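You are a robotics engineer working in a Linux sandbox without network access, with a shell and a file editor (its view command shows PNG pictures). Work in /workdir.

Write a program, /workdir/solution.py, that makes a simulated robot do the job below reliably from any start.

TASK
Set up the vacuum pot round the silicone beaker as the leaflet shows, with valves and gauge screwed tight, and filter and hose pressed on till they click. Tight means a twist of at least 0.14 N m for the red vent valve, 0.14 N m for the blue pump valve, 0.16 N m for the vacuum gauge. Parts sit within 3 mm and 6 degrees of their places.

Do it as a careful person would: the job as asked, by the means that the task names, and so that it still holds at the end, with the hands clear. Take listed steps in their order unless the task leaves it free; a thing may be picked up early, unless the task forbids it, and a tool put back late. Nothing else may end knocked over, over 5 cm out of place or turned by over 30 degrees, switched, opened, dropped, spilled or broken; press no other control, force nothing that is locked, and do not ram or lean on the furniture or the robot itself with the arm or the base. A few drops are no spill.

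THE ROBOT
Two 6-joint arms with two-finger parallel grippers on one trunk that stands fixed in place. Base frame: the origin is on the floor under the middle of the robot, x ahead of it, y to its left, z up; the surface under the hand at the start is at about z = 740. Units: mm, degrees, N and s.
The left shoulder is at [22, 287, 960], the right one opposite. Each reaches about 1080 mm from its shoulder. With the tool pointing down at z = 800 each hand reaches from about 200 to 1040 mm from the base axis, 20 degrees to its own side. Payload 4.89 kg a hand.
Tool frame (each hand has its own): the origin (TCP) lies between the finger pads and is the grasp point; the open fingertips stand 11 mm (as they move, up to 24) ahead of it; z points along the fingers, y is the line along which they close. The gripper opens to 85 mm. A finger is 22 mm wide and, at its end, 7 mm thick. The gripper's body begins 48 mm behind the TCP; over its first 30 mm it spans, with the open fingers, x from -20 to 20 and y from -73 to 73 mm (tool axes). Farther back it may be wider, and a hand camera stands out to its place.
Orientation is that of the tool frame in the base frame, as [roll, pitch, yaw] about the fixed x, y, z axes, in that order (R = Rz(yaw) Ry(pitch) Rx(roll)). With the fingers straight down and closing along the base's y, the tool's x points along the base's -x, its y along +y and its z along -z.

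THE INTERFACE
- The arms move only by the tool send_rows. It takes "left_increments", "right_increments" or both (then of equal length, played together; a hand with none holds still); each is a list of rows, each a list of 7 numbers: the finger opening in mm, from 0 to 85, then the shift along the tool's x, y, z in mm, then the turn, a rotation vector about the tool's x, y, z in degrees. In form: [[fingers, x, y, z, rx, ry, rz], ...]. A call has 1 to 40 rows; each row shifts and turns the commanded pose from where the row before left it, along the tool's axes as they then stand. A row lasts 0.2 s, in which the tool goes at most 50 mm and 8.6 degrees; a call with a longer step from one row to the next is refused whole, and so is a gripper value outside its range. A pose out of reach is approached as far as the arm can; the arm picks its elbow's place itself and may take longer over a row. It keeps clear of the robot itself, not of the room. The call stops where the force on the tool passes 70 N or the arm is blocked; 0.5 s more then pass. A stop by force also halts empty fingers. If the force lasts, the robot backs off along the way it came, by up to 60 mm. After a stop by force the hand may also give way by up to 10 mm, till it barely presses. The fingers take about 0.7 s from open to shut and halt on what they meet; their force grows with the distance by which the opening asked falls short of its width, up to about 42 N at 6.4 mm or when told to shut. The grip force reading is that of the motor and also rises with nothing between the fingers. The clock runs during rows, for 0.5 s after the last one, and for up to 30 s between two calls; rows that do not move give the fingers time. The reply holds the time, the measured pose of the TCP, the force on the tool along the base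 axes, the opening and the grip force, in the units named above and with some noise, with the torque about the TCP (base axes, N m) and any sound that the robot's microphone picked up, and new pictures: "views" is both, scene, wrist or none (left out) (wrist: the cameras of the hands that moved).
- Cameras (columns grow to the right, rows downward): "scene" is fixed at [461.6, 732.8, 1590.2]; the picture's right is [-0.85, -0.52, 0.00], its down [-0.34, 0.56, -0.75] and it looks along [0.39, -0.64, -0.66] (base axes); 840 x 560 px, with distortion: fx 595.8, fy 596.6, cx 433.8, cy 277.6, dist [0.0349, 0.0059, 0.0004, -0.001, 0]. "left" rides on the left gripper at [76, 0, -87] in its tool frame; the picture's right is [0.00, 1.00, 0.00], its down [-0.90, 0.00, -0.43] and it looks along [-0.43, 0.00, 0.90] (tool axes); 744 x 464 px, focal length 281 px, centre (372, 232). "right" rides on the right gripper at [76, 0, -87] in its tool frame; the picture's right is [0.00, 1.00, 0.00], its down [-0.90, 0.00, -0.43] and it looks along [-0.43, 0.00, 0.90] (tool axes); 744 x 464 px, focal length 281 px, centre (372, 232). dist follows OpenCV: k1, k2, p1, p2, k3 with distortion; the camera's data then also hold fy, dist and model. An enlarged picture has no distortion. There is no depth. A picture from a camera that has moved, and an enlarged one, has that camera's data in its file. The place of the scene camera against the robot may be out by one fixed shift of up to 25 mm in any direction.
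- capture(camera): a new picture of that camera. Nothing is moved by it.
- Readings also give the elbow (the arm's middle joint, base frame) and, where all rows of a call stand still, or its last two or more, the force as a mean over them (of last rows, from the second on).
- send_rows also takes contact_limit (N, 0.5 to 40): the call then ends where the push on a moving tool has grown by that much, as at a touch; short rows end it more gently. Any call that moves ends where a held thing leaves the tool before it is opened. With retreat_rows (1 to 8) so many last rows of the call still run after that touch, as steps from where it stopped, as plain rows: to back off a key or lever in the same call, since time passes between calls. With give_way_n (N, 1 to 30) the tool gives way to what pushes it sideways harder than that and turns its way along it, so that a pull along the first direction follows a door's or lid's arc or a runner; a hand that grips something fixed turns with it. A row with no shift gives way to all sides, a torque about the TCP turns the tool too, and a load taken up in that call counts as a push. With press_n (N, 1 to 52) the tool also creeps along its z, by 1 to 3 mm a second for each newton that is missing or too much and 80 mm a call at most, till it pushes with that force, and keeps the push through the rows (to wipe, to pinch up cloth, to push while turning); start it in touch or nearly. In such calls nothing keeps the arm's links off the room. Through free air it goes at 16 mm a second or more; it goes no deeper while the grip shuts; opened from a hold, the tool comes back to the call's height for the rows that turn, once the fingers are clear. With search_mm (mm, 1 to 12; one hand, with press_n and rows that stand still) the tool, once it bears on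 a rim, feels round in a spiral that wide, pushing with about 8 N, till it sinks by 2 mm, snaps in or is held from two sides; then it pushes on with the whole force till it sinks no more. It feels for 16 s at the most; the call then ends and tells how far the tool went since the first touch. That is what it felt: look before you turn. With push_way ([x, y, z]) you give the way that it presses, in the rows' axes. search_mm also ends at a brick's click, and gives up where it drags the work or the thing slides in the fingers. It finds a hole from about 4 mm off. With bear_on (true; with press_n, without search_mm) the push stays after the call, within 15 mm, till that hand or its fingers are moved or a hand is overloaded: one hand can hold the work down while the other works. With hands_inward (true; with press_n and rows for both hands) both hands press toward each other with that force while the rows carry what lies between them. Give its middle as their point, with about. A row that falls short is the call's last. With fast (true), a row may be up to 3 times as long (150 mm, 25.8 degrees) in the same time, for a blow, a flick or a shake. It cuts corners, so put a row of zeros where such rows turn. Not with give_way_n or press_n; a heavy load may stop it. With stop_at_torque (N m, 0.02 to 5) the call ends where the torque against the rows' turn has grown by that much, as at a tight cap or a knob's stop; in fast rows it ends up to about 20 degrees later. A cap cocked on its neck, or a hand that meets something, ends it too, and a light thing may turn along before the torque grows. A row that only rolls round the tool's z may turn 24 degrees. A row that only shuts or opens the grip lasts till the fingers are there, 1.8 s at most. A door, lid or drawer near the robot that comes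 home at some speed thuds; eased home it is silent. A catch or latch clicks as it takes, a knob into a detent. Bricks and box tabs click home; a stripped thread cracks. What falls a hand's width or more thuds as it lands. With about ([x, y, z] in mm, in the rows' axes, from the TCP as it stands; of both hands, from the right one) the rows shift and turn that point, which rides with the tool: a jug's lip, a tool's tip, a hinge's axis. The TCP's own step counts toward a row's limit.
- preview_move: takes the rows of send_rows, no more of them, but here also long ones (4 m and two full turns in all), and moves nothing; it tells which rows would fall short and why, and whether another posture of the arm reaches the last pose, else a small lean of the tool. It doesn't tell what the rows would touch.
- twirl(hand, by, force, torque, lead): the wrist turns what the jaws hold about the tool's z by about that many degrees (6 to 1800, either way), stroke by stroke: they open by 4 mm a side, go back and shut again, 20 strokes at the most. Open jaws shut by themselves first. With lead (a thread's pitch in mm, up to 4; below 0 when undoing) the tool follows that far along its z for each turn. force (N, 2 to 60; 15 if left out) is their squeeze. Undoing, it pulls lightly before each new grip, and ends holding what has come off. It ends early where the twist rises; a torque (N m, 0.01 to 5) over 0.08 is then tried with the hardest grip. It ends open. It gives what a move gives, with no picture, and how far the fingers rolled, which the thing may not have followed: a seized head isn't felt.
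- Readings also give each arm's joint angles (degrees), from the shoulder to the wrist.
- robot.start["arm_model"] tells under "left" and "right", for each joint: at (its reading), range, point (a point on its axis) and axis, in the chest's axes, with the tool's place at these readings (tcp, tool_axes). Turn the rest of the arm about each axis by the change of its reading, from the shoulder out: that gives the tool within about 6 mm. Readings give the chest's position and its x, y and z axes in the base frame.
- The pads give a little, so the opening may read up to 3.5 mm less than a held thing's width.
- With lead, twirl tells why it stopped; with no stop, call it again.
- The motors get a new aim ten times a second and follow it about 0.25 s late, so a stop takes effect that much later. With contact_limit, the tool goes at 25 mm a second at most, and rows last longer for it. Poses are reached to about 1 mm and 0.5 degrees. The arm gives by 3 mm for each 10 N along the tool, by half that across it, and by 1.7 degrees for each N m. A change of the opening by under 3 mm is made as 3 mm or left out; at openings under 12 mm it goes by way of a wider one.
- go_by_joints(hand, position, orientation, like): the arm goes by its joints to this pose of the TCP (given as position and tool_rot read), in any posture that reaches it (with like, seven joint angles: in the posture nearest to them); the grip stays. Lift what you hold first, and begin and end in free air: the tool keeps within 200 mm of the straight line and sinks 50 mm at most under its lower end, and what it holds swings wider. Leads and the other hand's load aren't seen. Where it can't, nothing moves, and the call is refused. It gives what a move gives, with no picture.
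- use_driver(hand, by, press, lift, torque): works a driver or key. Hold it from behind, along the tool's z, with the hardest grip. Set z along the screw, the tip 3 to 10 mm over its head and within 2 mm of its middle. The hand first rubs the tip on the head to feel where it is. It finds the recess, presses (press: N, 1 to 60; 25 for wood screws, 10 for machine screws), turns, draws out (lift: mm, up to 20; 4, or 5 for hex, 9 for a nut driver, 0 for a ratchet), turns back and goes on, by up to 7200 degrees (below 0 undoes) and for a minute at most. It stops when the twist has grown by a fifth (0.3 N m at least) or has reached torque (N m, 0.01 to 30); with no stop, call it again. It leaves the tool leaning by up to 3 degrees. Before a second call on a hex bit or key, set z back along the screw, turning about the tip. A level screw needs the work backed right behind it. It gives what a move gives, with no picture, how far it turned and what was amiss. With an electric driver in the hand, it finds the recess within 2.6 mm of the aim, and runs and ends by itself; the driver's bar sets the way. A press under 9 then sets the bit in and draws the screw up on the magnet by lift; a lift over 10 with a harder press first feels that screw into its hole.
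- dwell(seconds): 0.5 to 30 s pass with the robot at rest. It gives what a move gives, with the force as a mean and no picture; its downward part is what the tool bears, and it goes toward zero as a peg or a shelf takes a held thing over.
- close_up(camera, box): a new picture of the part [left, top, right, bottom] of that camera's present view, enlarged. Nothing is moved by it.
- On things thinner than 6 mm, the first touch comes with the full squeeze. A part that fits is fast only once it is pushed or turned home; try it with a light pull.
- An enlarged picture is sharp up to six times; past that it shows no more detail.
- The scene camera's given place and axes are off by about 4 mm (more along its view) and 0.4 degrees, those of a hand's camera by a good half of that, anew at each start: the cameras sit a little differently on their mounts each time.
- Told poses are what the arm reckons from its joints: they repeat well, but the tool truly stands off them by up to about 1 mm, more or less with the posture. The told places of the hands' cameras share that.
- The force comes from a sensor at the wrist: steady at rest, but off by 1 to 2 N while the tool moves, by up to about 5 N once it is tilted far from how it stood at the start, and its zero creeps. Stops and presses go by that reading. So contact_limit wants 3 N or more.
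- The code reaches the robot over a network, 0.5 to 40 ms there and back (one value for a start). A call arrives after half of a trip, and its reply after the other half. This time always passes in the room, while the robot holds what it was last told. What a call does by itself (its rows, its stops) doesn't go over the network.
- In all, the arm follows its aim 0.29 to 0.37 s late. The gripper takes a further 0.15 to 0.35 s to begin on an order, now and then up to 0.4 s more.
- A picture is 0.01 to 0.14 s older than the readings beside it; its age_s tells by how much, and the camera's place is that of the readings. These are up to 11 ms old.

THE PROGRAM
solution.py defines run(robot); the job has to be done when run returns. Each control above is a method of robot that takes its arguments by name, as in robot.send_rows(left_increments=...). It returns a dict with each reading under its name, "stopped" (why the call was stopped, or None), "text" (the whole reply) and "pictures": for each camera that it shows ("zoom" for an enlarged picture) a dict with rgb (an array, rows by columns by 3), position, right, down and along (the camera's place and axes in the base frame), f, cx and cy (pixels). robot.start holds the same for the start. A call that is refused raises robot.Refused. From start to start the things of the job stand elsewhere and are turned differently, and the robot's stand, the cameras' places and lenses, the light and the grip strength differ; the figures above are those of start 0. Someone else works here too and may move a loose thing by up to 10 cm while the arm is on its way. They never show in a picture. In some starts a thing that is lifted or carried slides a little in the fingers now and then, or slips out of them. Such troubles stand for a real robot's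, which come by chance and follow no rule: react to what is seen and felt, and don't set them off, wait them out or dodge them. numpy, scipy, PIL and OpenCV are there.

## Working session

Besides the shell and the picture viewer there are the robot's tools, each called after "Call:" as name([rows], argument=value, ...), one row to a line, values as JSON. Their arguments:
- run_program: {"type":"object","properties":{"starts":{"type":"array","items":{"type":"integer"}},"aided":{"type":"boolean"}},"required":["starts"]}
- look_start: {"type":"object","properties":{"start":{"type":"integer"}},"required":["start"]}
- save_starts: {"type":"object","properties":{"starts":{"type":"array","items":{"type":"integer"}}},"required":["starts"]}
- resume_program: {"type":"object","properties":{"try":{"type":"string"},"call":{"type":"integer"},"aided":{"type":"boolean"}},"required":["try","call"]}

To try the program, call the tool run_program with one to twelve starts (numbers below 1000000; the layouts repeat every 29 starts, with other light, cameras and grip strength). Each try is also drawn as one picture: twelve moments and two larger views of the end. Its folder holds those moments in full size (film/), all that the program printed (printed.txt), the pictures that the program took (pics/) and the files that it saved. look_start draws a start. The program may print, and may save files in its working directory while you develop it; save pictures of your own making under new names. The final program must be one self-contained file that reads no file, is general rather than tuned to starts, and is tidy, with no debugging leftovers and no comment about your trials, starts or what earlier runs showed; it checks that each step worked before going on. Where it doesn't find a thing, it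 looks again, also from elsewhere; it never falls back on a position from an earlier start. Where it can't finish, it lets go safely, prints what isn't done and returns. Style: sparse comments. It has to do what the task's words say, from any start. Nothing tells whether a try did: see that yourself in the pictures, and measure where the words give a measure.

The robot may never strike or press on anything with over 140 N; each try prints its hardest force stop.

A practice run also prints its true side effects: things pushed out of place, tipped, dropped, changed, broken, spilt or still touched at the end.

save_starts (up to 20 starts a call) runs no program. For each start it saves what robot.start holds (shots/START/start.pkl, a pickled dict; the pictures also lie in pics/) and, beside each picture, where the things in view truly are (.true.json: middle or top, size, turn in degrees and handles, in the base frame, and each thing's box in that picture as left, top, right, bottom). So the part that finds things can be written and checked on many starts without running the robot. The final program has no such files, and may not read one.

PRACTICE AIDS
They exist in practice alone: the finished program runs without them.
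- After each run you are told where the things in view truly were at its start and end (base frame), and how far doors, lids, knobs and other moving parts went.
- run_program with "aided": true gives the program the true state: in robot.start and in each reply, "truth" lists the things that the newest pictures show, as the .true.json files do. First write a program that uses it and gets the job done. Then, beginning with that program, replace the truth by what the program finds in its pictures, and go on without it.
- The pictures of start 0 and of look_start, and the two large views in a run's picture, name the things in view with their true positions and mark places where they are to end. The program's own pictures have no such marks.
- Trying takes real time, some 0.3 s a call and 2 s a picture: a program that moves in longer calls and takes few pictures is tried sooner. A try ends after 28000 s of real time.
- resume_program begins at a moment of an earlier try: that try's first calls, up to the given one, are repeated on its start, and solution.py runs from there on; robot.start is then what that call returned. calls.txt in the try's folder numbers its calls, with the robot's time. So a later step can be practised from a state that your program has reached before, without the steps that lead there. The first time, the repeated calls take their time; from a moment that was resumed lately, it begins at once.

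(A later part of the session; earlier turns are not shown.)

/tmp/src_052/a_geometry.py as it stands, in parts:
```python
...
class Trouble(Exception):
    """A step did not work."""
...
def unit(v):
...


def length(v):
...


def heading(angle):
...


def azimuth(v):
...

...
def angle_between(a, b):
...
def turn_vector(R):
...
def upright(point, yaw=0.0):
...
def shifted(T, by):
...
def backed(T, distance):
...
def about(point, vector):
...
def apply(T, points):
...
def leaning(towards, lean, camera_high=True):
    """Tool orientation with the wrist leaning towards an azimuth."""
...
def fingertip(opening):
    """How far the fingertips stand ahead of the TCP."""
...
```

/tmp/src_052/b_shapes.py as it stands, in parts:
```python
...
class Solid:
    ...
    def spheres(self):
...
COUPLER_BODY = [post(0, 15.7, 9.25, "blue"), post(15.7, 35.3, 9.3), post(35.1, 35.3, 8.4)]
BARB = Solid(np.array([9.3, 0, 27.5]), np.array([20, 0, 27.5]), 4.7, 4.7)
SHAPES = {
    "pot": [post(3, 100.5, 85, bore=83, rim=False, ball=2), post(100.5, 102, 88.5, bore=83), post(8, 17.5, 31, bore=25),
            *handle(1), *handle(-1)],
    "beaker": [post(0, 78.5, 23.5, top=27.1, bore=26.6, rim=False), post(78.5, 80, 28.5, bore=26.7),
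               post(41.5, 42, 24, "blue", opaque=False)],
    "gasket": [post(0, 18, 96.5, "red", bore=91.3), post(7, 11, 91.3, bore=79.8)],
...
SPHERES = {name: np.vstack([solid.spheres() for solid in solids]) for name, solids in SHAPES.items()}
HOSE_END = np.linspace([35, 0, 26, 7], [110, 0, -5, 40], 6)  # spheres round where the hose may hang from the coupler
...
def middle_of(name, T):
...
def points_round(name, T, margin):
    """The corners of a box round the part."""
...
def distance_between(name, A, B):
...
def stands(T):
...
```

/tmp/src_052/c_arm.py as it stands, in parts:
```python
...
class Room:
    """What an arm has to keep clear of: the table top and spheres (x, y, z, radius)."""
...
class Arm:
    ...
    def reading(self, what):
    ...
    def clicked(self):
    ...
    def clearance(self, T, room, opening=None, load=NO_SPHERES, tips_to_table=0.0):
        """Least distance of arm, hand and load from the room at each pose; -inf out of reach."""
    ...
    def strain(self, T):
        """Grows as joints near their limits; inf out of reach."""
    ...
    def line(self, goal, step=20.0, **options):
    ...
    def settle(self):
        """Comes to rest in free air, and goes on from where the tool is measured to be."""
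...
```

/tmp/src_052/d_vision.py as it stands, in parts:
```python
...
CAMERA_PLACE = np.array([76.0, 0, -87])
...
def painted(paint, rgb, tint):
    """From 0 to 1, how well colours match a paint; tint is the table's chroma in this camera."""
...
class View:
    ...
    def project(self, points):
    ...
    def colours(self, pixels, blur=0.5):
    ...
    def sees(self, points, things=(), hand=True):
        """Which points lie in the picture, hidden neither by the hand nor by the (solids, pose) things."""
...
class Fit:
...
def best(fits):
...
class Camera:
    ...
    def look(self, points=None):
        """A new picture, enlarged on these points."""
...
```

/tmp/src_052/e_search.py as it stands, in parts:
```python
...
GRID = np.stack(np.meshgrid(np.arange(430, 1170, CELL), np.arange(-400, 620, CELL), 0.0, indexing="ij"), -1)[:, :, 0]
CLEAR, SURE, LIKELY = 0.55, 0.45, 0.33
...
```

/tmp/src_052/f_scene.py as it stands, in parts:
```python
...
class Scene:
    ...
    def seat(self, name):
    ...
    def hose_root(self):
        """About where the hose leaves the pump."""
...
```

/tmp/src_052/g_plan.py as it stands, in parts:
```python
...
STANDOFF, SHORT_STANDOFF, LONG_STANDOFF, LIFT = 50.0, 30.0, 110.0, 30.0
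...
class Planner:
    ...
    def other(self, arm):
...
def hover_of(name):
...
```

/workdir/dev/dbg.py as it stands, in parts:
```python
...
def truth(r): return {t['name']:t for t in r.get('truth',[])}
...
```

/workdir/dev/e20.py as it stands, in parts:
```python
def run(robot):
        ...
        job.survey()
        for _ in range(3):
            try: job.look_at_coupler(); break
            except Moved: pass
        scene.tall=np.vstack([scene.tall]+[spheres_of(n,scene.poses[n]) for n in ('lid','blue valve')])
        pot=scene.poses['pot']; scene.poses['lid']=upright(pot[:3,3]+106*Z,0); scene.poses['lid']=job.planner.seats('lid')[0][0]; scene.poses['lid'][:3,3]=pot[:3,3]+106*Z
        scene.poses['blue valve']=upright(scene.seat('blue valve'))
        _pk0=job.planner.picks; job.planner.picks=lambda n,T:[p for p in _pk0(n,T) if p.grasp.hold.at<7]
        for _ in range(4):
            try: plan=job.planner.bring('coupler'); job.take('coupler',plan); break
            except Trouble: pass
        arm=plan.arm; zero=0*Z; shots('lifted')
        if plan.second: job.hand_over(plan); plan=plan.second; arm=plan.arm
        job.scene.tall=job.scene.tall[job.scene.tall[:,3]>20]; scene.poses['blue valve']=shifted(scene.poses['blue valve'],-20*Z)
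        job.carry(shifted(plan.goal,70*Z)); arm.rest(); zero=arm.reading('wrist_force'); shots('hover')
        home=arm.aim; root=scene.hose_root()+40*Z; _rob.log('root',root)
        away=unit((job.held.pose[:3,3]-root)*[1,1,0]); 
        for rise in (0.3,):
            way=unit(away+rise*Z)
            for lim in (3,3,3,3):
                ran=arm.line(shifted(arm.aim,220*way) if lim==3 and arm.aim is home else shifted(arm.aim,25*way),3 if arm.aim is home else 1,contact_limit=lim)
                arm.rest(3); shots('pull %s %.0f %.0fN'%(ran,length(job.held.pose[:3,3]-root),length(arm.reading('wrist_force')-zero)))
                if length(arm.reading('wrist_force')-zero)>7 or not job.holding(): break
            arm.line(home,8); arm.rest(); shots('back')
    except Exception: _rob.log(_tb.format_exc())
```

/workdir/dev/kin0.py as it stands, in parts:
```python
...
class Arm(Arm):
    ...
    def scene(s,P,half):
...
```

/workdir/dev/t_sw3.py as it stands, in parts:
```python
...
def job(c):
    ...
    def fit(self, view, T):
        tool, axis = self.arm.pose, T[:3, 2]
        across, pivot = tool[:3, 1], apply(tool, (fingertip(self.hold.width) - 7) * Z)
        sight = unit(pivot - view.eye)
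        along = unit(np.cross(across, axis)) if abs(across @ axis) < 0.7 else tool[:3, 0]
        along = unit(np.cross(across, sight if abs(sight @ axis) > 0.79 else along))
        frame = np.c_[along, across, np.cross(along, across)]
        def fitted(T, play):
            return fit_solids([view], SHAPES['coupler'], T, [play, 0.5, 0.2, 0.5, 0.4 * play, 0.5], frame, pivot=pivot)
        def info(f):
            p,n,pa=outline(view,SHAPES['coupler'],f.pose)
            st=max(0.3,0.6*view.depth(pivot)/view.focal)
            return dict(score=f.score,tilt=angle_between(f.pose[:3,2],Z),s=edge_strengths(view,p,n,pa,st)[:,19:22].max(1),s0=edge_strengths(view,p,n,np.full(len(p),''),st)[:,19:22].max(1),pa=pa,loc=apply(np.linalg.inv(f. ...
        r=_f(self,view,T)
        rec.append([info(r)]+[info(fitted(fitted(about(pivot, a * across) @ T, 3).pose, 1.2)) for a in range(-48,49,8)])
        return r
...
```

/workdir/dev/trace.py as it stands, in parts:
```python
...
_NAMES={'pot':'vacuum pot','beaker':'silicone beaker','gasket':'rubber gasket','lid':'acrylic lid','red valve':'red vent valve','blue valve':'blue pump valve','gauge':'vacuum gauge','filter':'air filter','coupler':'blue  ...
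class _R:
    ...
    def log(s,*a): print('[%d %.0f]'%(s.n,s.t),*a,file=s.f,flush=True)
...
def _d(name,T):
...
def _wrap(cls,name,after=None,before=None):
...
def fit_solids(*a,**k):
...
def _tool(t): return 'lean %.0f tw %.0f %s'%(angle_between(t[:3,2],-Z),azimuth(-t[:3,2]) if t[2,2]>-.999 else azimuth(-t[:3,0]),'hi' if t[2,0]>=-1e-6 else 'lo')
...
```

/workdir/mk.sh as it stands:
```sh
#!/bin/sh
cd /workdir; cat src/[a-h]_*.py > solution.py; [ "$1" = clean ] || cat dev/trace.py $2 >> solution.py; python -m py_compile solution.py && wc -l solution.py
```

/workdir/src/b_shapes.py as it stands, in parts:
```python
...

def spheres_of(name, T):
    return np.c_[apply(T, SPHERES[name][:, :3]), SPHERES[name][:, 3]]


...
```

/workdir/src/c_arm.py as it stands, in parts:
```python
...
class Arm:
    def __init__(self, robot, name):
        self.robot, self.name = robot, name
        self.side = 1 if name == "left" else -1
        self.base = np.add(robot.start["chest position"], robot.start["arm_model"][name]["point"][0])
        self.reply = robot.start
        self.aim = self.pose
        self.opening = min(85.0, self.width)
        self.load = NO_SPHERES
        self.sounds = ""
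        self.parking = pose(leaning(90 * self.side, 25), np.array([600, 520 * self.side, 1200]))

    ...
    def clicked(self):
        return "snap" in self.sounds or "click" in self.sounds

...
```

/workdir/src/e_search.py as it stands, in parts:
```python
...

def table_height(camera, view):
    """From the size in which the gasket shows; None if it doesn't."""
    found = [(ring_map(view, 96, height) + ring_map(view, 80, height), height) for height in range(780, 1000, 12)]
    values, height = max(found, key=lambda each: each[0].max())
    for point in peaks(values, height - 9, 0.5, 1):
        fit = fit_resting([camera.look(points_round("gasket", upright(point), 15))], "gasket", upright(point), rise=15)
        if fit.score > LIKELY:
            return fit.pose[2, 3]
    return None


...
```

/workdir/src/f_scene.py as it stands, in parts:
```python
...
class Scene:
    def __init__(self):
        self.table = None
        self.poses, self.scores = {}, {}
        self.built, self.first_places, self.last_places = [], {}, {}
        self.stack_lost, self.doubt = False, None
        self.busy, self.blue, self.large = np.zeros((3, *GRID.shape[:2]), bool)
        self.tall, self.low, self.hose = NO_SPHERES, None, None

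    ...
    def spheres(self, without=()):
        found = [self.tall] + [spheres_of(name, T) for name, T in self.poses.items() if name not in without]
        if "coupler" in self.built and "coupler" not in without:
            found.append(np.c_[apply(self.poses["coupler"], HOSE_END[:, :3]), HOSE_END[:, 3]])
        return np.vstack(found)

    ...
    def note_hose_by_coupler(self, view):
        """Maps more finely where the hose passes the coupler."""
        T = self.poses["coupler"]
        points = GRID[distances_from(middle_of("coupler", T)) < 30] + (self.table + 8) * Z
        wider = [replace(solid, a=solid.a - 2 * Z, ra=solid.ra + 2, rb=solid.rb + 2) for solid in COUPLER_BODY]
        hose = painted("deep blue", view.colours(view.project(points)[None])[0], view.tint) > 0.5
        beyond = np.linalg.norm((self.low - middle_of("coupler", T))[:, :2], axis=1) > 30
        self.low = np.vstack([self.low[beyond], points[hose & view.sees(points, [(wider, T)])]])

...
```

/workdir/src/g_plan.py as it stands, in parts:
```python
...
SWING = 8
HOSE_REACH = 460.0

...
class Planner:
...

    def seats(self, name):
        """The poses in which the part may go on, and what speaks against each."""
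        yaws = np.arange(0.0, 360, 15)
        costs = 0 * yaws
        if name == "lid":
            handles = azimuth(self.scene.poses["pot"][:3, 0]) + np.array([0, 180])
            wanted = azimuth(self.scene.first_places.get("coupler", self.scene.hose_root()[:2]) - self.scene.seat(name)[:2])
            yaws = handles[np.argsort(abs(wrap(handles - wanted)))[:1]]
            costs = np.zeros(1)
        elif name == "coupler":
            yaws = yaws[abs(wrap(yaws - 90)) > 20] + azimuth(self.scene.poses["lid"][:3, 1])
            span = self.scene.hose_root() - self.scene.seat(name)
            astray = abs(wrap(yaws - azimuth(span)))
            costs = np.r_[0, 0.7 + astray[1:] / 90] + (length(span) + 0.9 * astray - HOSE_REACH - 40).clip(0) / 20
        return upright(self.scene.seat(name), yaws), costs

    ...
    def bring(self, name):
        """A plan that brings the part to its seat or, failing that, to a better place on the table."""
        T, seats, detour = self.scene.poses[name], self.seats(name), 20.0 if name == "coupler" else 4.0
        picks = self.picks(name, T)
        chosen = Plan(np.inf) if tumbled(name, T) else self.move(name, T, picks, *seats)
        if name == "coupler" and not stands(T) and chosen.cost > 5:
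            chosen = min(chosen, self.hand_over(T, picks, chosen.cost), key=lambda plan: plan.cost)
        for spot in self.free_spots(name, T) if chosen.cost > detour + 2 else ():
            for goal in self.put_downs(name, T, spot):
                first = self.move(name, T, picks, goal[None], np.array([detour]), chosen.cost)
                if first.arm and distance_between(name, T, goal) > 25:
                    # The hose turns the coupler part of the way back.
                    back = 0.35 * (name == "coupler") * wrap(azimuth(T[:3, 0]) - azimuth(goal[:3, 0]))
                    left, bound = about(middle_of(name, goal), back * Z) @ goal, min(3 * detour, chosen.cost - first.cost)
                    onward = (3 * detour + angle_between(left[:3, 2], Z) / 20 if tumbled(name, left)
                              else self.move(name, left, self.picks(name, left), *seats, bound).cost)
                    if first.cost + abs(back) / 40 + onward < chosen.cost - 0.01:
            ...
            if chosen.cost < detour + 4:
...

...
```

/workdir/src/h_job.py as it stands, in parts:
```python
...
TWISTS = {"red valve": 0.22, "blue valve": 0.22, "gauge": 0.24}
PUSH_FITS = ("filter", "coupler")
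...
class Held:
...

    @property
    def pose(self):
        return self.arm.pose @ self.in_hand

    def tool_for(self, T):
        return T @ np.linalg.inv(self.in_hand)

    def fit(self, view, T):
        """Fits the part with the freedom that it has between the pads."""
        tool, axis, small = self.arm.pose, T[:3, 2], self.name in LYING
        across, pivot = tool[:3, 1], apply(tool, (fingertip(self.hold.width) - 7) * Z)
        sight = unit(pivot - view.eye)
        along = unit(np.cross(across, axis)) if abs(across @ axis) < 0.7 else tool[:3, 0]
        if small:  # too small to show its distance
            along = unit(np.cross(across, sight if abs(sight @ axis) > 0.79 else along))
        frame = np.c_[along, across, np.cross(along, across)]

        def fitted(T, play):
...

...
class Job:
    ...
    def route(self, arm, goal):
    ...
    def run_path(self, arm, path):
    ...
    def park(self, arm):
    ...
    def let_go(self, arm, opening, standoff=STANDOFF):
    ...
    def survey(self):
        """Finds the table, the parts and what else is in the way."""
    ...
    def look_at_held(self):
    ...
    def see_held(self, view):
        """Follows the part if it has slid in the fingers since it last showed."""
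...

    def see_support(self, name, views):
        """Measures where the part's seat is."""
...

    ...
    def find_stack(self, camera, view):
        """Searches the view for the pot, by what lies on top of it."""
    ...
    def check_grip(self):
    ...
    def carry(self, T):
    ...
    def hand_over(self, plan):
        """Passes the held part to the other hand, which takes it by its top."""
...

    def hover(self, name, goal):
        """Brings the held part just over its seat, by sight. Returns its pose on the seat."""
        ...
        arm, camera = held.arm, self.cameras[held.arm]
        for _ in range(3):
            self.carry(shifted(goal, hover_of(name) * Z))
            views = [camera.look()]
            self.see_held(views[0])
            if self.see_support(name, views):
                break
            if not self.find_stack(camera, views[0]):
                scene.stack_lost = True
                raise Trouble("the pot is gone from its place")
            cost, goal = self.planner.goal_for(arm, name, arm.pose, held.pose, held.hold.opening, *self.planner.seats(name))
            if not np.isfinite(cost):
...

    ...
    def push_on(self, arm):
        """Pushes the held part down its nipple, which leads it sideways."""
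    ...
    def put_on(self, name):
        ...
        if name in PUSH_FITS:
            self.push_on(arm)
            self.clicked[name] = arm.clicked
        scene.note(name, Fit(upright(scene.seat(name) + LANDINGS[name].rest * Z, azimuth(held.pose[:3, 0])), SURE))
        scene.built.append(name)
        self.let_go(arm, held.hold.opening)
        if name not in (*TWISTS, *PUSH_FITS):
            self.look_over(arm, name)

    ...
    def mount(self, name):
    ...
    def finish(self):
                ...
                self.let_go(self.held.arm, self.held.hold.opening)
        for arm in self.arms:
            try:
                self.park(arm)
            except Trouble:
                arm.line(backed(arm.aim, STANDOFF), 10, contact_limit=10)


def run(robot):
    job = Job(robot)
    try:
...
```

```bash
cd /workdir; cat > /tmp/p1.py <<'E'
import sys; sys.path.insert(0,'dev'); from ed import sub
sub('c','''        self.aim = self.pose
        self.opening = min(85.0, self.width)''','''        self.aim = self.home = self.pose
        self.opening = min(85.0, self.width)''')
sub('c','''        return "snap" in self.sounds or "click" in self.sounds''','''        return max(self.sounds.rfind("snap"), self.sounds.rfind("click")) > self.sounds.rfind("pop")''')
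sub('e','''def table_height(camera, view):''','''def barb_is_bare(view, T):
    """Whether the hose is missing from the barb's end, as it is when it runs through the coupler's body."""
    points = apply(T, BARB.b + np.array(list(product((2, 4, 6), (-3, 0, 3), (-3, 0, 3)))))
    seen = view.sees(points, [(COUPLER_BODY, T)])
    return seen.mean() > 0.5 and painted("blue", view.colours(view.project(points)[None])[0], view.tint)[seen].mean() < 0.15


def table_height(camera, view):''')
sub('f','''        self.stack_lost, self.doubt = False, None''','''        self.stack_lost, self.tangled, self.doubt = False, False, None''')
sub('f','''        T = self.poses["coupler"]
        points = GRID[distances_from''','''        T = self.poses["coupler"]
        self.tangled = barb_is_bare(view, T)
        points = GRID[distances_from''')
sub('f','''            found.append(np.c_[apply(self.poses["coupler"], HOSE_END[:, :3]), HOSE_END[:, 3]])''','''            found.append(placed(HOSE_END, self.poses["coupler"]))''')
sub('b','''def spheres_of(name, T):
    return np.c_[apply(T, SPHERES[name][:, :3]), SPHERES[name][:, 3]]
''','''def placed(spheres, T):
    return np.c_[apply(T, spheres[:, :3]), spheres[:, 3]]


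def spheres_of(name, T):
    return placed(SPHERES[name], T)
''')
sub('g','''    def seats(self, name):''','''    def side_looks(self, arm, name, T):
        """Poses from which the arm's camera sees a part in the other hand about along the line on which the pads close."""
        holder, ways = self.other(arm), list(product(range(0, 360, 15), ((65, True), (85, True), (40, False), (60, False))))
        turns = np.array([leaning(towards, *lean) for towards, lean in ways])
        sights = np.array([leaning(towards, 65)[:, 2] for towards, _ in ways])
        tools = pose(turns, middle_of(name, T) - 230 * sights - turns @ CAMERA_PLACE)
        aslant = np.degrees(np.arccos(abs(sights @ holder.pose[:3, 1])))
        room = Room(self.scene.table, np.vstack([self.scene.spheres(), holder.spheres(holder.aim), placed(HOSE_END, T)]))
        costs = arm.strain(tools) + aslant / 12 + np.linalg.norm(tools[:, :3, 3] - arm.aim[:3, 3], axis=1) / 200
        clear = (i for i in np.argsort(costs) if aslant[i] < 62 and arm.clearance(tools[i, None], room, 85)[0] > 15)
        return tools[list(islice(clear, 4))]

    def tug(self, arm):
        """The end of a clear straight line on which the held coupler draws the hose taut; None if there is none."""
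        span, room = arm.aim[:3, 3] - self.scene.hose_root(), self.room(arm)
        for slope, aside in product((0.3, 0.8), (0, -20, 20, -40, 40)):
            way = unit(heading(azimuth(span) + aside) + slope * Z)
            end = shifted(arm.aim, (np.sqrt((span @ way) ** 2 + HOSE_TAUT ** 2 - span @ span) - span @ way) * way)
            if arm.route(arm.aim, end, [[]], room, arm.width, arm.load, False) is not None:
                return end
        return None

    def seats(self, name):''')
sub('g','HOSE_REACH = 460.0','HOSE_REACH, HOSE_TAUT = 460.0, 600.0')
sub('g','''        if name == "coupler" and not stands(T) and chosen.cost > 5:
            chosen = min(chosen, self.hand_over(T, picks, chosen.cost), key=lambda plan: plan.cost)''','''        if name == "coupler" and not stands(T):
            chosen.cost += 15 * self.scene.tangled  # a caught hose only comes free when the pads are off the collar
            if chosen.cost > 5:
                chosen = min(chosen, self.hand_over(T, picks, chosen.cost), key=lambda plan: plan.cost)''')
sub('h','''    def tool_for(self, T):
        return T @ np.linalg.inv(self.in_hand)
''','''    @property
    def pivot(self):
        return apply(self.arm.pose, (fingertip(self.hold.width) - 7) * Z)

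    def tool_for(self, T):
        return T @ np.linalg.inv(self.in_hand)

    def fit_aside(self, view):
        """Fits the part at any swivel between the pads; no swivel is favoured."""
        frame, fits = self.arm.pose[:3, :3], []
        for angle in range(-60, 61, 10):
            fit = Fit(about(self.pivot, angle * frame[:, 1]) @ self.pose)
            for play in (5, 1.5):
                fit = fit_solids([view], SHAPES[self.name], fit.pose, [play, 0.5, play, 0.5, play, 0.5], frame, pivot=self.pivot)
            fits.append(Fit(fit.pose, fit.score - distance_between(self.name, fit.pose, self.pose) / 500))
        return best(fits)
''')
sub('h','''        across, pivot = tool[:3, 1], apply(tool, (fingertip(self.hold.width) - 7) * Z)
''','''        across, pivot = tool[:3, 1], self.pivot
''')
sub('h','''    def see_support(self, name, views):''','''    def see_from_side(self):
        """Checks with the other hand's camera how the part sits, as its own can't tell a swivel from a slide.

        Tells whether it has swivelled.
        """
        held = self.held
        arm = self.planner.other(held.arm)
        arm.opening = 85.0
        paths = (self.route(arm, tool) for tool in self.planner.side_looks(arm, held.name, held.pose))
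        path = next((path for path in paths if path is not None), None)
        if path is None:
            return False
        self.run_path(arm, path)
        view = self.cameras[arm].look(points_round(held.name, held.pose, 25))
        view.tool, view.opening = held.arm.pose, held.arm.width
        self.park(arm)
        fit = held.fit_aside(view)
        swivel = angle_between(fit.pose[:3, 2], held.pose[:3, 2])
        if fit.score < SURE:
            return False
        self.scene.tangled &= barb_is_bare(view, fit.pose)
        if swivel > 4 or length((fit.pose - held.pose)[:3, 3]) > 4:
            held.in_hand = np.linalg.inv(held.arm.pose) @ fit.pose
            refined = held.fit(self.look_at_held(), fit.pose).pose
            if distance_between(held.name, refined, fit.pose) < 4:
                held.in_hand = np.linalg.inv(held.arm.pose) @ refined
            held.shown, held.arm.load = held.in_hand, spheres_of(held.name, held.in_hand)
        return swivel > 4

    def see_support(self, name, views):''')
sub('h','''        for _ in range(3):
            self.carry(shifted(goal, hover_of(name) * Z))
            views = [camera.look()]
            self.see_held(views[0])
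            if self.see_support(name, views):
                break
            if not self.find_stack(camera, views[0]):
                scene.stack_lost = True
                raise Trouble("the pot is gone from its place")
            cost, goal''','''        for _ in range(4):
            self.carry(shifted(goal, hover_of(name) * Z))
            if name != "coupler" or not self.settle_coupler():
                views = [camera.look()]
                self.see_held(views[0])
                if self.see_support(name, views):
                    break
                if not self.find_stack(camera, views[0]):
                    scene.stack_lost = True
                    raise Trouble("the pot is gone from its place")
            cost, goal''')
sub('h','''    def hover(self, name, goal):''','''    def settle_coupler(self):
        """Draws the hose taut if it is caught in the held coupler; tells whether that has swivelled in the pads."""
        arm, start = self.held.arm, self.held.arm.aim
        swivelled = self.see_from_side()
        for pull in (6, 8):
            end = self.planner.tug(arm) if self.scene.tangled else None
            if end is not None:
                arm.line(end, 3, contact_limit=pull)
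                arm.line(start, 8)
                arm.settle()
                self.check_grip()
                swivelled |= self.see_from_side()
        self.scene.tangled = False
        return swivelled

    def hover(self, name, goal):''')
sub('h','''            self.push_on(arm)
            self.clicked[name] = arm.clicked
''','''            self.push_on(arm)
''')
sub('h','''        self.let_go(arm, held.hold.opening)
        if name not in (*TWISTS, *PUSH_FITS):''','''        self.let_go(arm, held.hold.opening)
        self.clicked[name] = arm.clicked
        if name not in (*TWISTS, *PUSH_FITS):''')
sub('h','''        for arm in self.arms:
            try:
                self.park(arm)
            except Trouble:
                arm.line(backed(arm.aim, STANDOFF), 10, contact_limit=10)
''','''        for arm in self.arms:
            try:
                self.park(arm)
            except Trouble:
                arm.line(backed(arm.aim, STANDOFF), 10, contact_limit=10)
        for arm in self.arms:
            with suppress(Trouble):
                self.run_path(arm, self.route(arm, arm.home))
''')
E
python /tmp/p1.py; cat >> dev/trace.py <<'E'
_wrap(Held,'fit_aside',lambda s,r,b,v:(_rob.log('  aside %.2f'%r.score,'call',v.call,'by',(r.pose-s.pose)[:3,3]@s.arm.pose[:3,:3],'sw %.1f'%(turn_vector(r.pose[:3,:3]@s.pose[:3,:3].T)@s.arm.pose[:3,1]),'bare',barb_is_bare(v,r.pose),_d(s.name,r.pose)),_pk.dump((s.name,s.arm.pose,s.arm.width,s.hold.width,s.in_hand,_rob.truth.get(_NAMES[s.name])),open('aside%d.pkl'%v.call,'wb'))))
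_wrap(Planner,'side_looks',lambda s,r,b,arm,*a:_rob.log('  looks',arm.name,[_tool(t) for t in r[:2]],'across %.0f'%azimuth(s.other(arm).pose[:3,1])))
_wrap(Planner,'tug',lambda s,r,b,arm:_rob.log('  TUG',None if r is None else (r-arm.aim)[:3,3],'F',arm.reading('wrist_force')))
_wrap(Scene,'note_hose_by_coupler',lambda s,r,b,v:s.tangled and _rob.log('  TANGLED'))
E
cat > dev/e21.py <<'E'

def run(robot):
    global _rob
    _rob=_R(robot); job=Job(_rob); scene=job.scene
    try:
        job.survey()
        pot=scene.poses['pot']
        for n in ('lid','blue valve'): scene.poses[n+'_']=scene.poses[n]
        real={n:scene.poses.pop(n+'_') for n in ('lid','blue valve')}
        scene.poses['lid']=upright(pot[:3,3]+106*Z,0); scene.poses['gasket'],g=upright(pot[:3,3]+95*Z),scene.poses['gasket']; scene.poses['lid']=job.planner.seats('lid')[0][0]
        scene.poses['blue valve']=upright(scene.seat('blue valve'))
        scene.built=['gasket','lid','blue valve']
        job.see_support=lambda *a:True
        def set_on(name,goal):
            job.hover(name,goal); job.cameras[job.held.arm].look(); _rob.log('AT SEAT',_d('coupler',job.held.pose)); raise KeyboardInterrupt
        job.set_on=set_on
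        job.mount('coupler')
    except KeyboardInterrupt: pass
    except Exception: _rob.log(_tb.format_exc())
E
./mk.sh x dev/e21.py
```

```text
2391 solution.py
```

Call:
run_program(starts=[303,308,312,293], aided=true)

```text
start 303: the program ran to its end; ended at 223 s after 139 calls; force stops 0; side effects: vp plug is still touched; picture: runs/053_start303/film.png
truly, at the start (base frame, mm): vacuum pot middle [724.0, 61.0, 929.0], turned -89.0 degrees; silicone beaker middle [630.0, -121.0, 918.0], turned -165.0 degrees; rubber gasket middle [876.0, 364.0, 887.0], turned -83.0 degrees; acrylic lid middle [649.0, 302.0, 899.0], turned 87.0 degrees; red vent valve middle [724.0, -182.0, 891.0], turned -43.0 degrees; blue pump valve middle [568.0, 149.0, 891.0], turned 22.0 degrees; vacuum gauge middle [924.0, -189.0, 897.0], turned 138.0 degrees; air filter middle [559.0, -186.0, 887.0], turned -20.0 degrees; blue hose coupler middle [618.0, -199.0, 888.0], turned -21.0 degrees
truly, at the end (base frame, mm): vacuum pot middle [724.0, 61.0, 929.0], turned -89.0 degrees; silicone beaker middle [630.0, -121.0, 918.0], turned -165.0 degrees; rubber gasket middle [876.0, 364.0, 887.0], turned -83.0 degrees; acrylic lid middle [649.0, 302.0, 899.0], turned 87.0 degrees; red vent valve middle [722.0, -184.0, 891.0], turned -133.0 degrees; blue pump valve middle [568.0, 149.0, 891.0], turned 22.0 degrees; vacuum gauge middle [924.0, -189.0, 897.0], turned 138.0 degrees; air filter middle [559.0, -186.0, 887.0], turned -20.0 degrees; blue hose coupler middle [730.0, 1.0, 1083.0], turned -91.0 degrees; blue vacuum hose middle [872.0, 9.0, 940.0]; gauge block middle [807.0, -124.0, 885.0], turned -89.0 degrees; vacuum pump middle [1061.0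, -59.0, 944.0], turned -81.0 degrees
coupler: the grip on the coupler has the wrong width
coupler: something is in the fingers' way

start 308: the program ran to its end; ended at 116 s after 99 calls; force stops 0; side effects: vp plug is still touched; vp hose is still touched; picture: runs/053_start308/film.png
truly, at the start (base frame, mm): vacuum pot middle [737.0, 23.0, 929.0], turned -97.0 degrees; silicone beaker middle [804.0, -270.0, 918.0], turned -75.0 degrees; rubber gasket middle [890.0, 270.0, 887.0], turned -90.0 degrees; acrylic lid middle [645.0, 313.0, 899.0], turned 36.0 degrees; red vent valve middle [605.0, 92.0, 891.0], turned -88.0 degrees; blue pump valve middle [574.0, -265.0, 891.0], turned 176.0 degrees; vacuum gauge middle [711.0, -165.0, 897.0], turned -87.0 degrees; air filter middle [653.0, -219.0, 887.0], turned 115.0 degrees; blue hose coupler middle [582.0, -86.0, 888.0], turned -20.0 degrees
truly, at the end (base frame, mm): vacuum pot middle [737.0, 23.0, 929.0], turned -97.0 degrees; silicone beaker middle [804.0, -270.0, 918.0], turned -75.0 degrees; rubber gasket middle [890.0, 270.0, 887.0], turned -90.0 degrees; acrylic lid middle [645.0, 313.0, 899.0], turned 36.0 degrees; red vent valve middle [605.0, 92.0, 891.0], turned -88.0 degrees; blue pump valve middle [574.0, -265.0, 891.0], turned 176.0 degrees; vacuum gauge middle [711.0, -165.0, 897.0], turned -87.0 degrees; air filter middle [653.0, -219.0, 887.0], turned 115.0 degrees; blue hose coupler middle [808.0, -151.0, 1090.0], turned -170.0 degrees; gauge block middle [805.0, -170.0, 885.0], turned -90.0 degrees; blue vacuum hose middle [886.0, -51.0, 939.0]; vacuum pump middle [1086.0, -135.0, 944.0], turned -90.0 degrees; long mould wall middle [756.0, -430.0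, 777.0], turned 0.0 degrees; notched mould wall middle [756.0, -480.0, 777.0], turned 0.0 degrees
coupler: no clear way for the left arm
coupler: no clear way for the right arm
coupler: no clear way for the right arm
coupler: no clear way for the right arm
coupler: no clear way for the right arm
coupler: no clear way for the right arm
coupler: no clear way for the right arm
coupler: no clear way for the right arm
coupler: no clear way for the right arm
coupler: no clear way for the right arm
coupler: no clear way for the right arm
coupler: no clear way for the right arm
coupler: no clear way for the right arm

start 312: the program ran to its end; ended at 168 s after 107 calls; force stops 0; side effects: vp plug is still touched; picture: runs/053_start312/film.png
truly, at the start (base frame, mm): vacuum pot middle [715.0, 24.0, 929.0], turned -90.0 degrees; silicone beaker middle [790.0, -291.0, 918.0], turned -19.0 degrees; rubber gasket middle [890.0, 270.0, 887.0], turned -90.0 degrees; acrylic lid middle [667.0, 413.0, 899.0], turned -9.0 degrees; red vent valve middle [576.0, -51.0, 891.0], turned 177.0 degrees; blue pump valve middle [669.0, -172.0, 891.0], turned -35.0 degrees; vacuum gauge middle [743.0, -172.0, 897.0], turned -108.0 degrees; air filter middle [839.0, -54.0, 887.0], turned -128.0 degrees; blue hose coupler middle [598.0, -186.0, 887.0], turned 19.0 degrees; gauge block middle [785.0, -157.0, 885.0], turned -85.0 degrees; blue vacuum hose middle [830.0, -72.0, 889.0]
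truly, at the end (base frame, mm): vacuum pot middle [715.0, 24.0, 929.0], turned -90.0 degrees; silicone beaker middle [790.0, -291.0, 918.0], turned -19.0 degrees; rubber gasket middle [890.0, 270.0, 887.0], turned -90.0 degrees; acrylic lid middle [667.0, 413.0, 899.0], turned -9.0 degrees; red vent valve middle [576.0, -51.0, 891.0], turned 177.0 degrees; blue pump valve middle [686.0, -183.0, 891.0], turned -32.0 degrees; vacuum gauge middle [757.0, -178.0, 897.0], turned -104.0 degrees; air filter middle [835.0, -41.0, 887.0], turned 52.0 degrees; blue hose coupler middle [706.0, -36.0, 1127.0], turned -88.0 degrees; blue vacuum hose middle [872.0, -17.0, 959.0]; gauge block middle [797.0, -157.0, 885.0], turned -80.0 degrees
coupler: no way to put the coupler on
coupler: no clear way for the left arm
coupler: no clear way for the left arm
coupler: no clear way for the left arm
coupler: no clear way for the left arm
coupler: no clear way for the left arm
coupler: no clear way for the left arm
coupler: no clear way for the left arm
coupler: no clear way for the left arm
coupler: no clear way for the left arm
coupler: no clear way for the left arm
coupler: no clear way for the left arm
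coupler: no clear way for the left arm

start 293: the program ran to its end; ended at 189 s after 123 calls; force stops 0; side effects: vp plug is still touched; picture: runs/053_start293/film.png
truly, at the start (base frame, mm): vacuum pot middle [735.0, 8.0, 929.0], turned -166.0 degrees; silicone beaker middle [652.0, -176.0, 918.0], turned -173.0 degrees; rubber gasket middle [935.0, 290.0, 887.0], turned -87.0 degrees; acrylic lid middle [705.0, 304.0, 899.0], turned 1.0 degrees; red vent valve middle [648.0, -256.0, 891.0], turned 167.0 degrees; blue pump valve middle [1023.0, -75.0, 891.0], turned 129.0 degrees; vacuum gauge middle [751.0, -224.0, 897.0], turned 124.0 degrees; air filter middle [891.0, -252.0, 887.0], turned 157.0 degrees; blue hose coupler middle [921.0, -196.0, 887.0], turned 114.0 degrees
truly, at the end (base frame, mm): vacuum pot middle [735.0, 8.0, 929.0], turned -166.0 degrees; silicone beaker middle [652.0, -176.0, 918.0], turned -173.0 degrees; rubber gasket middle [935.0, 290.0, 887.0], turned -87.0 degrees; acrylic lid middle [705.0, 304.0, 899.0], turned 1.0 degrees; red vent valve middle [648.0, -256.0, 891.0], turned 167.0 degrees; blue pump valve middle [1023.0, -75.0, 891.0], turned 129.0 degrees; vacuum gauge middle [751.0, -224.0, 897.0], turned 124.0 degrees; air filter middle [891.0, -252.0, 887.0], turned 157.0 degrees; blue hose coupler middle [798.0, 22.0, 1081.0], turned -103.0 degrees; blue vacuum hose middle [1000.0, 34.0, 986.0]; gauge block middle [855.0, -170.0, 885.0], turned -90.0 degrees
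```

```bash
cd /workdir; for s in 303 308 312 293; do echo == $s; tail -n +12 runs/053_start$s/trace.txt | grep -v "!! put_on\|!! take" | cut -c1-220 | awk '!/no clear way/ || n++<2' | head -40; done
```

```text
== 303
[55 61]   TANGLED
[55 61] HANDOVER at [ 628.2 -103.2 1023.8] barb 8 taker lean 59 tw 122 lo 2.2 seat barb 1
[55 61] PLAN coupler  right 8.1 w 18.7 32 pick lean 15 tw 69 hi place lean 51 tw -71 hi yaw 8
[64 72]   locate 0.52 0.52 0.51 0.41 0.32 0.21 0.27 0.21 0.38 0.40 0.42 0.19 0.25 0.20 by [ 0.1 -0.2  0. ] coupler [ 623.1 -200.4  887.4] yaw -111 tilt 89.9 TRUE [618.0, -199.0] 876.0 y-21.0 t90
[72 92]   ok review None
[76 95]   locate 0.57 0.57 by [ 0.7 -0.6  0. ] coupler [ 626.7 -198.4  887.5] yaw -100 tilt 90.6 TRUE [622.0, -198.0] 876.0 y-9.0 t90
[78 95]   TANGLED
[78 95] PLAN coupler  right 17.0 w 18.7 32 pick lean 45 tw -100 lo place lean 46 tw -71 hi yaw 1
[82 107]   locate 0.58 0.58 by [-0.   1.1 -0.1] coupler [ 627.  -197.4  887.4] yaw -99 tilt 90.6 TRUE [622.0, -198.0] 876.0 y-9.0 t90
[83 111]     > right ['stopped in row 17 touch'] F [-0.1 -0.5  3.7] w 32.4
[84 113]   !! reach something is in the fingers' way
[87 120]   ok review None
[91 124]   locate 0.57 0.57 by [ 1.1 -0.1 -0. ] coupler [ 627.5 -196.4  886.9] yaw -99 tilt 89.9 TRUE [623.0, -196.0] 877.0 y-9.0 t90
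[93 124]   TANGLED
[93 124] HANDOVER at [ 782.  -119.4 1023.8] barb 145 taker lean 36 tw -119 lo 1.5 seat barb 1
[93 124] PLAN coupler  left 11.5 w 18.7 25.7 pick lean 18 tw -132 hi place lean 40 tw 76 lo yaw 145
[99 140]   locate 0.57 0.57 by [ 0.3  0.3 -0. ] coupler [ 627.4 -196.   886.9] yaw -101 tilt 89.9 TRUE [623.0, -196.0] 877.0 y-9.0 t90
[103 148]   took 0.51 shown 0.52 [0.  0.1 0. ] 0.1 w 17.6 coupler [ 629.3 -197.4  887. ] yaw -97 tilt 90.1 TRUE [623.0, -197.0] 905.0 y-8.0 t90 F [ 0.3 -0.2 -0.3]
[106 155]   held 0.50 [-0.9  0.1 -0.2] 0.1  coupler [ 777.1 -129.3 1024.2] yaw -120 tilt 35.9 TRUE [771.0, -126.0] 1018.0 y63.0 t35
[116 179]   held 0.48 [-1.6 -0.1 -1.1] 0.0 SLID coupler [ 775.3 -129.4 1025.1] yaw -120 tilt 35.7 TRUE [771.0, -127.0] 1017.0 y63.0 t35
[116 179]   ok hand_over None
[120 195]   looks left ['lean 65 tw 90 hi', 'lean 65 tw 75 hi'] across 92
[125 204]   aside 0.62 call 123 by [14.4 -0.  -5.2] sw 37.9 bare False coupler [ 718.9    1.4 1115.3] yaw 2 tilt 38.0 TRUE [723.0, 1.0] 1101.0 y-89.0 t37
[128 209]   looks left ['lean 65 tw 90 hi', 'lean 65 tw 75 hi'] across 91
[133 216]   aside 0.72 call 131 by [-0.9 -0.1 -1.6] sw 0.7 bare False coupler [ 724.1    0.7 1112.7] yaw 17 tilt 0.8 TRUE [730.0, 0.0] 1111.0 y-91.0 t1
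[134 216]   held 0.73 [-0.5  0.3 -0.6] 0.2  coupler [ 724.1    0.8 1110.9] yaw 1 tilt 0.2 TRUE [730.0, 0.0] 1111.0 y-91.0 t1
[138 223]   held 0.73 [-0.4  0.1 -0.5] 0.0  coupler [ 724.7    1.4 1064.6] yaw 1 tilt 0.5 TRUE [730.0, 1.0] 1065.0 y-91.0 t1
[139 223] AT SEAT coupler [ 724.7    1.4 1064.6] yaw 1 tilt 0.5 TRUE [730.0, 1.0] 1065.0 y-91.0 t1
== 308
[70 67]   TANGLED
[70 67] HANDOVER at [ 795.5 -158.1 1023.9] barb -44 taker lean 60 tw 78 lo 2.0 seat barb -8
[70 67] PLAN coupler  right 12.3 w 18.7 25.7 pick lean 18 tw 103 lo place lean 52 tw -118 lo yaw -44
[79 77]   locate 0.51 0.51 0.37 0.52 0.36 0.18 0.34 0.31 0.32 0.33 0.32 0.26 0.28 0.29 by [-0.1 -1.1  0. ] coupler [587.8 -88.1 887.3] yaw -109 tilt 89.7 TRUE [582.0, -86.0] 877.0 y-20.0 t90
[83 87]   took 0.47 shown 0.47 [-0. -0. -0.] 0.0 w 17.6 coupler [587.5 -88.3 887.3] yaw -110 tilt 89.7 TRUE [583.0, -86.0] 904.0 y-17.0 t90 F [ 1.2 -1.5 -0.7]
[87 99]   held 0.64 [-0.5  0.1  0.1] 0.0 SLID coupler [ 804.4 -147.4 1024.1] yaw 50 tilt 53.4 TRUE [807.0, -151.0] 1013.0 y-170.0 t54
[87 99]   !! hand_over no clear way for the left arm
[88 102]   !! put_down no clear way for the right arm
[99 116] Traceback (most recent call last):
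  File "solution.py", line 2389, in run
    job.mount('coupler')
    ~~~~~~~~~^^^^^^^^^^^
  File "solution.py", line 2313, in g
    try: r=f(self,*a,**k)
           ~^^^^^^^^^^^^^
  File "solution.py", line 2243, in mount
    self.recover()
    ~~~~~~~~~~~~^^
  File "solution.py", line 2234, in recover
    self.put_down(self.planner.way_back(held.arm, held.name, held.pose, held.origin, held.hold.opening))
    ~~~~~~~~~~~~~^^^^^^^^^^^^^^^^^^^^^^^^^^^^^^^^^^^^^^^^^^^^^^^^^^^^^^^^^^^^^^^^^^^^^^^^^^^^^^^^^^^^^^^
  File "solution.py", line 2313, in g
    try: r=f(self,*a,**k)
           ~^^^^^^^^^^^^^
  File "solution.py", line 1989, in put_down
    self.carry(shifted(goal, LIFT * Z))
    ~~~~~~~~~~^^^^^^^^^^^^^^^^^^^^^^^^^
  File "solution.py", line 1978, in carry
    self.go(self.held.arm, self.held.tool_for(T))
    ~~~~~~~^^^^^^^^^^^^^^^^^^^^^^^^^^^^^^^^^^^^^^
  File "solution.py", line 1683, in go
    self.run_path(arm, self.route(arm, goal))
    ~~~~~~~~~~~~~^^^^^^^^^^^^^^^^^^^^^^^^^^^^
  File "solution.py", line 1672, in run_path

== 312
[54 62]   TANGLED
[54 62] HANDOVER at [ 695.3 -166.3 1092.2] barb 1 taker lean 74 tw 117 lo 1.5 seat barb -1
[54 62] PLAN coupler  right 9.9 w 18.7 25.7 pick lean 31 tw 129 lo place lean 49 tw -77 lo yaw 1
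[58 73]   locate 0.60 0.60 by [ 1.1 -1.8  0.1] coupler [ 604.5 -186.1  885.6] yaw -69 tilt 89.6 TRUE [598.0, -186.0] 878.0 y19.0 t90
[62 81]   took 0.58 shown 0.56 [-0.4  0.3 -0.3] 0.1 w 17.9 coupler [ 606.  -187.9  885.7] yaw -64 tilt 89.9 TRUE [600.0, -188.0] 906.0 y22.0 t90 F [ 0.8  0.4 -0.7]
[65 91]   held 0.54 [ 1.  -0.4  0.7] 0.1  coupler [ 693.9 -149.9 1093.3] yaw 92 tilt 71.5 TRUE [700.0, -152.0] 1083.0 y-109.0 t74
[75 110]   held 0.53 [ 1.9 -1.2  2.3] 1.4 SLID coupler [ 693.9 -152.9 1093.3] yaw 90 tilt 71.7 TRUE [699.0, -153.0] 1083.0 y-111.0 t72
[75 110]   ok hand_over None
[79 122]   looks right ['lean 65 tw -90 hi', 'lean 65 tw -75 hi'] across 89
[84 129]   aside 0.49 call 82 by [ 7.7  0.  -5.7] sw 20.1 bare True coupler [ 711.2  -37.7 1111.4] yaw 0 tilt 20.0 TRUE [705.0, -36.0] 1106.0 y-88.0 t64
[85 129]   TUG [-124.2   -2.5   37.3] F [ 0.1 -1.3 -0.6]
[89 146]   looks right ['lean 65 tw -90 hi', 'lean 65 tw -75 hi'] across 89
[94 153]   aside 0.66 call 92 by [  9.2   0.1 -20.3] sw 43.7 bare False coupler [ 703.2  -36.9 1124.2] yaw -0 tilt 63.8 TRUE [706.0, -36.0] 1105.0 y-88.0 t65
[96 156]   !! put_down no clear way for the left arm
[97 157]   !! put_down no clear way for the left arm
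[107 168] Traceback (most recent call last):
  File "solution.py", line 2389, in run
    job.mount('coupler')
    ~~~~~~~~~^^^^^^^^^^^
  File "solution.py", line 2313, in g
    try: r=f(self,*a,**k)
           ~^^^^^^^^^^^^^
  File "solution.py", line 2243, in mount
    self.recover()
    ~~~~~~~~~~~~^^
  File "solution.py", line 2234, in recover
    self.put_down(self.planner.way_back(held.arm, held.name, held.pose, held.origin, held.hold.opening))
    ~~~~~~~~~~~~~^^^^^^^^^^^^^^^^^^^^^^^^^^^^^^^^^^^^^^^^^^^^^^^^^^^^^^^^^^^^^^^^^^^^^^^^^^^^^^^^^^^^^^^
  File "solution.py", line 2313, in g
    try: r=f(self,*a,**k)
           ~^^^^^^^^^^^^^
  File "solution.py", line 1989, in put_down
    self.carry(shifted(goal, LIFT * Z))
    ~~~~~~~~~~^^^^^^^^^^^^^^^^^^^^^^^^^
  File "solution.py", line 1978, in carry
    self.go(self.held.arm, self.held.tool_for(T))
    ~~~~~~~^^^^^^^^^^^^^^^^^^^^^^^^^^^^^^^^^^^^^^
  File "solution.py", line 1683, in go
    self.run_path(arm, self.route(arm, goal))
    ~~~~~~~~~~~~~^^^^^^^^^^^^^^^^^^^^^^^^^^^^
== 293
[61 60] HANDOVER at [ 793.5 -173.5 1023.5] barb 5 taker lean 52 tw 90 lo 1.2 seat barb 106
[61 60] PLAN coupler  right 6.3 w 18.7 32 pick lean 15 tw -156 hi place lean 51 tw -76 hi yaw 5
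[65 69]   locate 0.72 0.70 by [-1.3  0.   0.1] coupler [ 918.4 -191.5  886.9] yaw 25 tilt 90.4 TRUE [921.0, -196.0] 878.0 y114.0 t90
[69 76]   took 0.68 shown 0.68 [0. 0. 0.] 0.0 w 18.6 coupler [ 919.2 -191.8  886.9] yaw 24 tilt 90.4 TRUE [922.0, -196.0] 907.0 y118.0 t90 F [ 0.   0.  -0.9]
[72 83]   held 0.76 [0.4 0.3 0.1] 0.1  coupler [ 791.1 -159.3 1024.1] yaw 104 tilt 54.0 TRUE [796.0, -159.0] 1015.0 y-104.0 t54
[82 105]   held 0.58 [-0.6  0.3 -0.4] 0.2  coupler [ 791.  -159.6 1024.2] yaw 103 tilt 54.1 TRUE [796.0, -159.0] 1015.0 y-104.0 t54
[82 105]   ok hand_over None
[86 116]   looks right ['lean 65 tw 180 hi', 'lean 65 tw -135 hi'] across -164
[93 140]   aside 0.63 call 90 by [21.4  0.  -4.8] sw 52.4 bare False coupler [ 794.6   17.7 1119.6] yaw 106 tilt 52.7 TRUE [794.0, 22.0] 1103.0 y7.0 t52
[96 150]   looks right ['lean 65 tw -75 hi', 'lean 65 tw -90 hi'] across 136
[101 158]   aside 0.64 call 99 by [0.3 0.  0.4] sw 5.8 bare False coupler [ 793.3   25.2 1110.5] yaw 47 tilt 6.0 TRUE [797.0, 27.0] 1110.0 y-58.0 t0
[104 164]   looks right ['lean 65 tw -90 hi', 'lean 65 tw -105 hi'] across 92
[109 171]   aside 0.56 call 107 by [-0.1 -0.   1. ] sw -6.8 bare False coupler [ 790.6   23.9 1110.3] yaw -177 tilt 6.7 TRUE [796.0, 22.0] 1110.0 y-102.0 t5
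[112 175]   looks right ['lean 65 tw -90 hi', 'lean 65 tw -105 hi'] across 91
[117 183]   aside 0.59 call 115 by [ 0.9 -0.   0.9] sw 0.2 bare False coupler [ 792.4   24.  1109.5] yaw 1 tilt 0.4 TRUE [798.0, 23.0] 1109.0 y-103.0 t1
[118 183]   held 0.74 [-0.2  0.4 -0.3] 0.1  coupler [ 792.4   24.  1110.8] yaw 1 tilt 0.4 TRUE [798.0, 23.0] 1109.0 y-103.0 t1
[122 189]   held 0.69 [-0.3  0.6 -0.3] 0.1  coupler [ 792.8   24.2 1063.5] yaw 1 tilt 0.2 TRUE [798.0, 22.0] 1062.0 y-103.0 t2
[123 189] AT SEAT coupler [ 792.8   24.2 1063.5] yaw 1 tilt 0.2 TRUE [798.0, 22.0] 1062.0 y-103.0 t2
```

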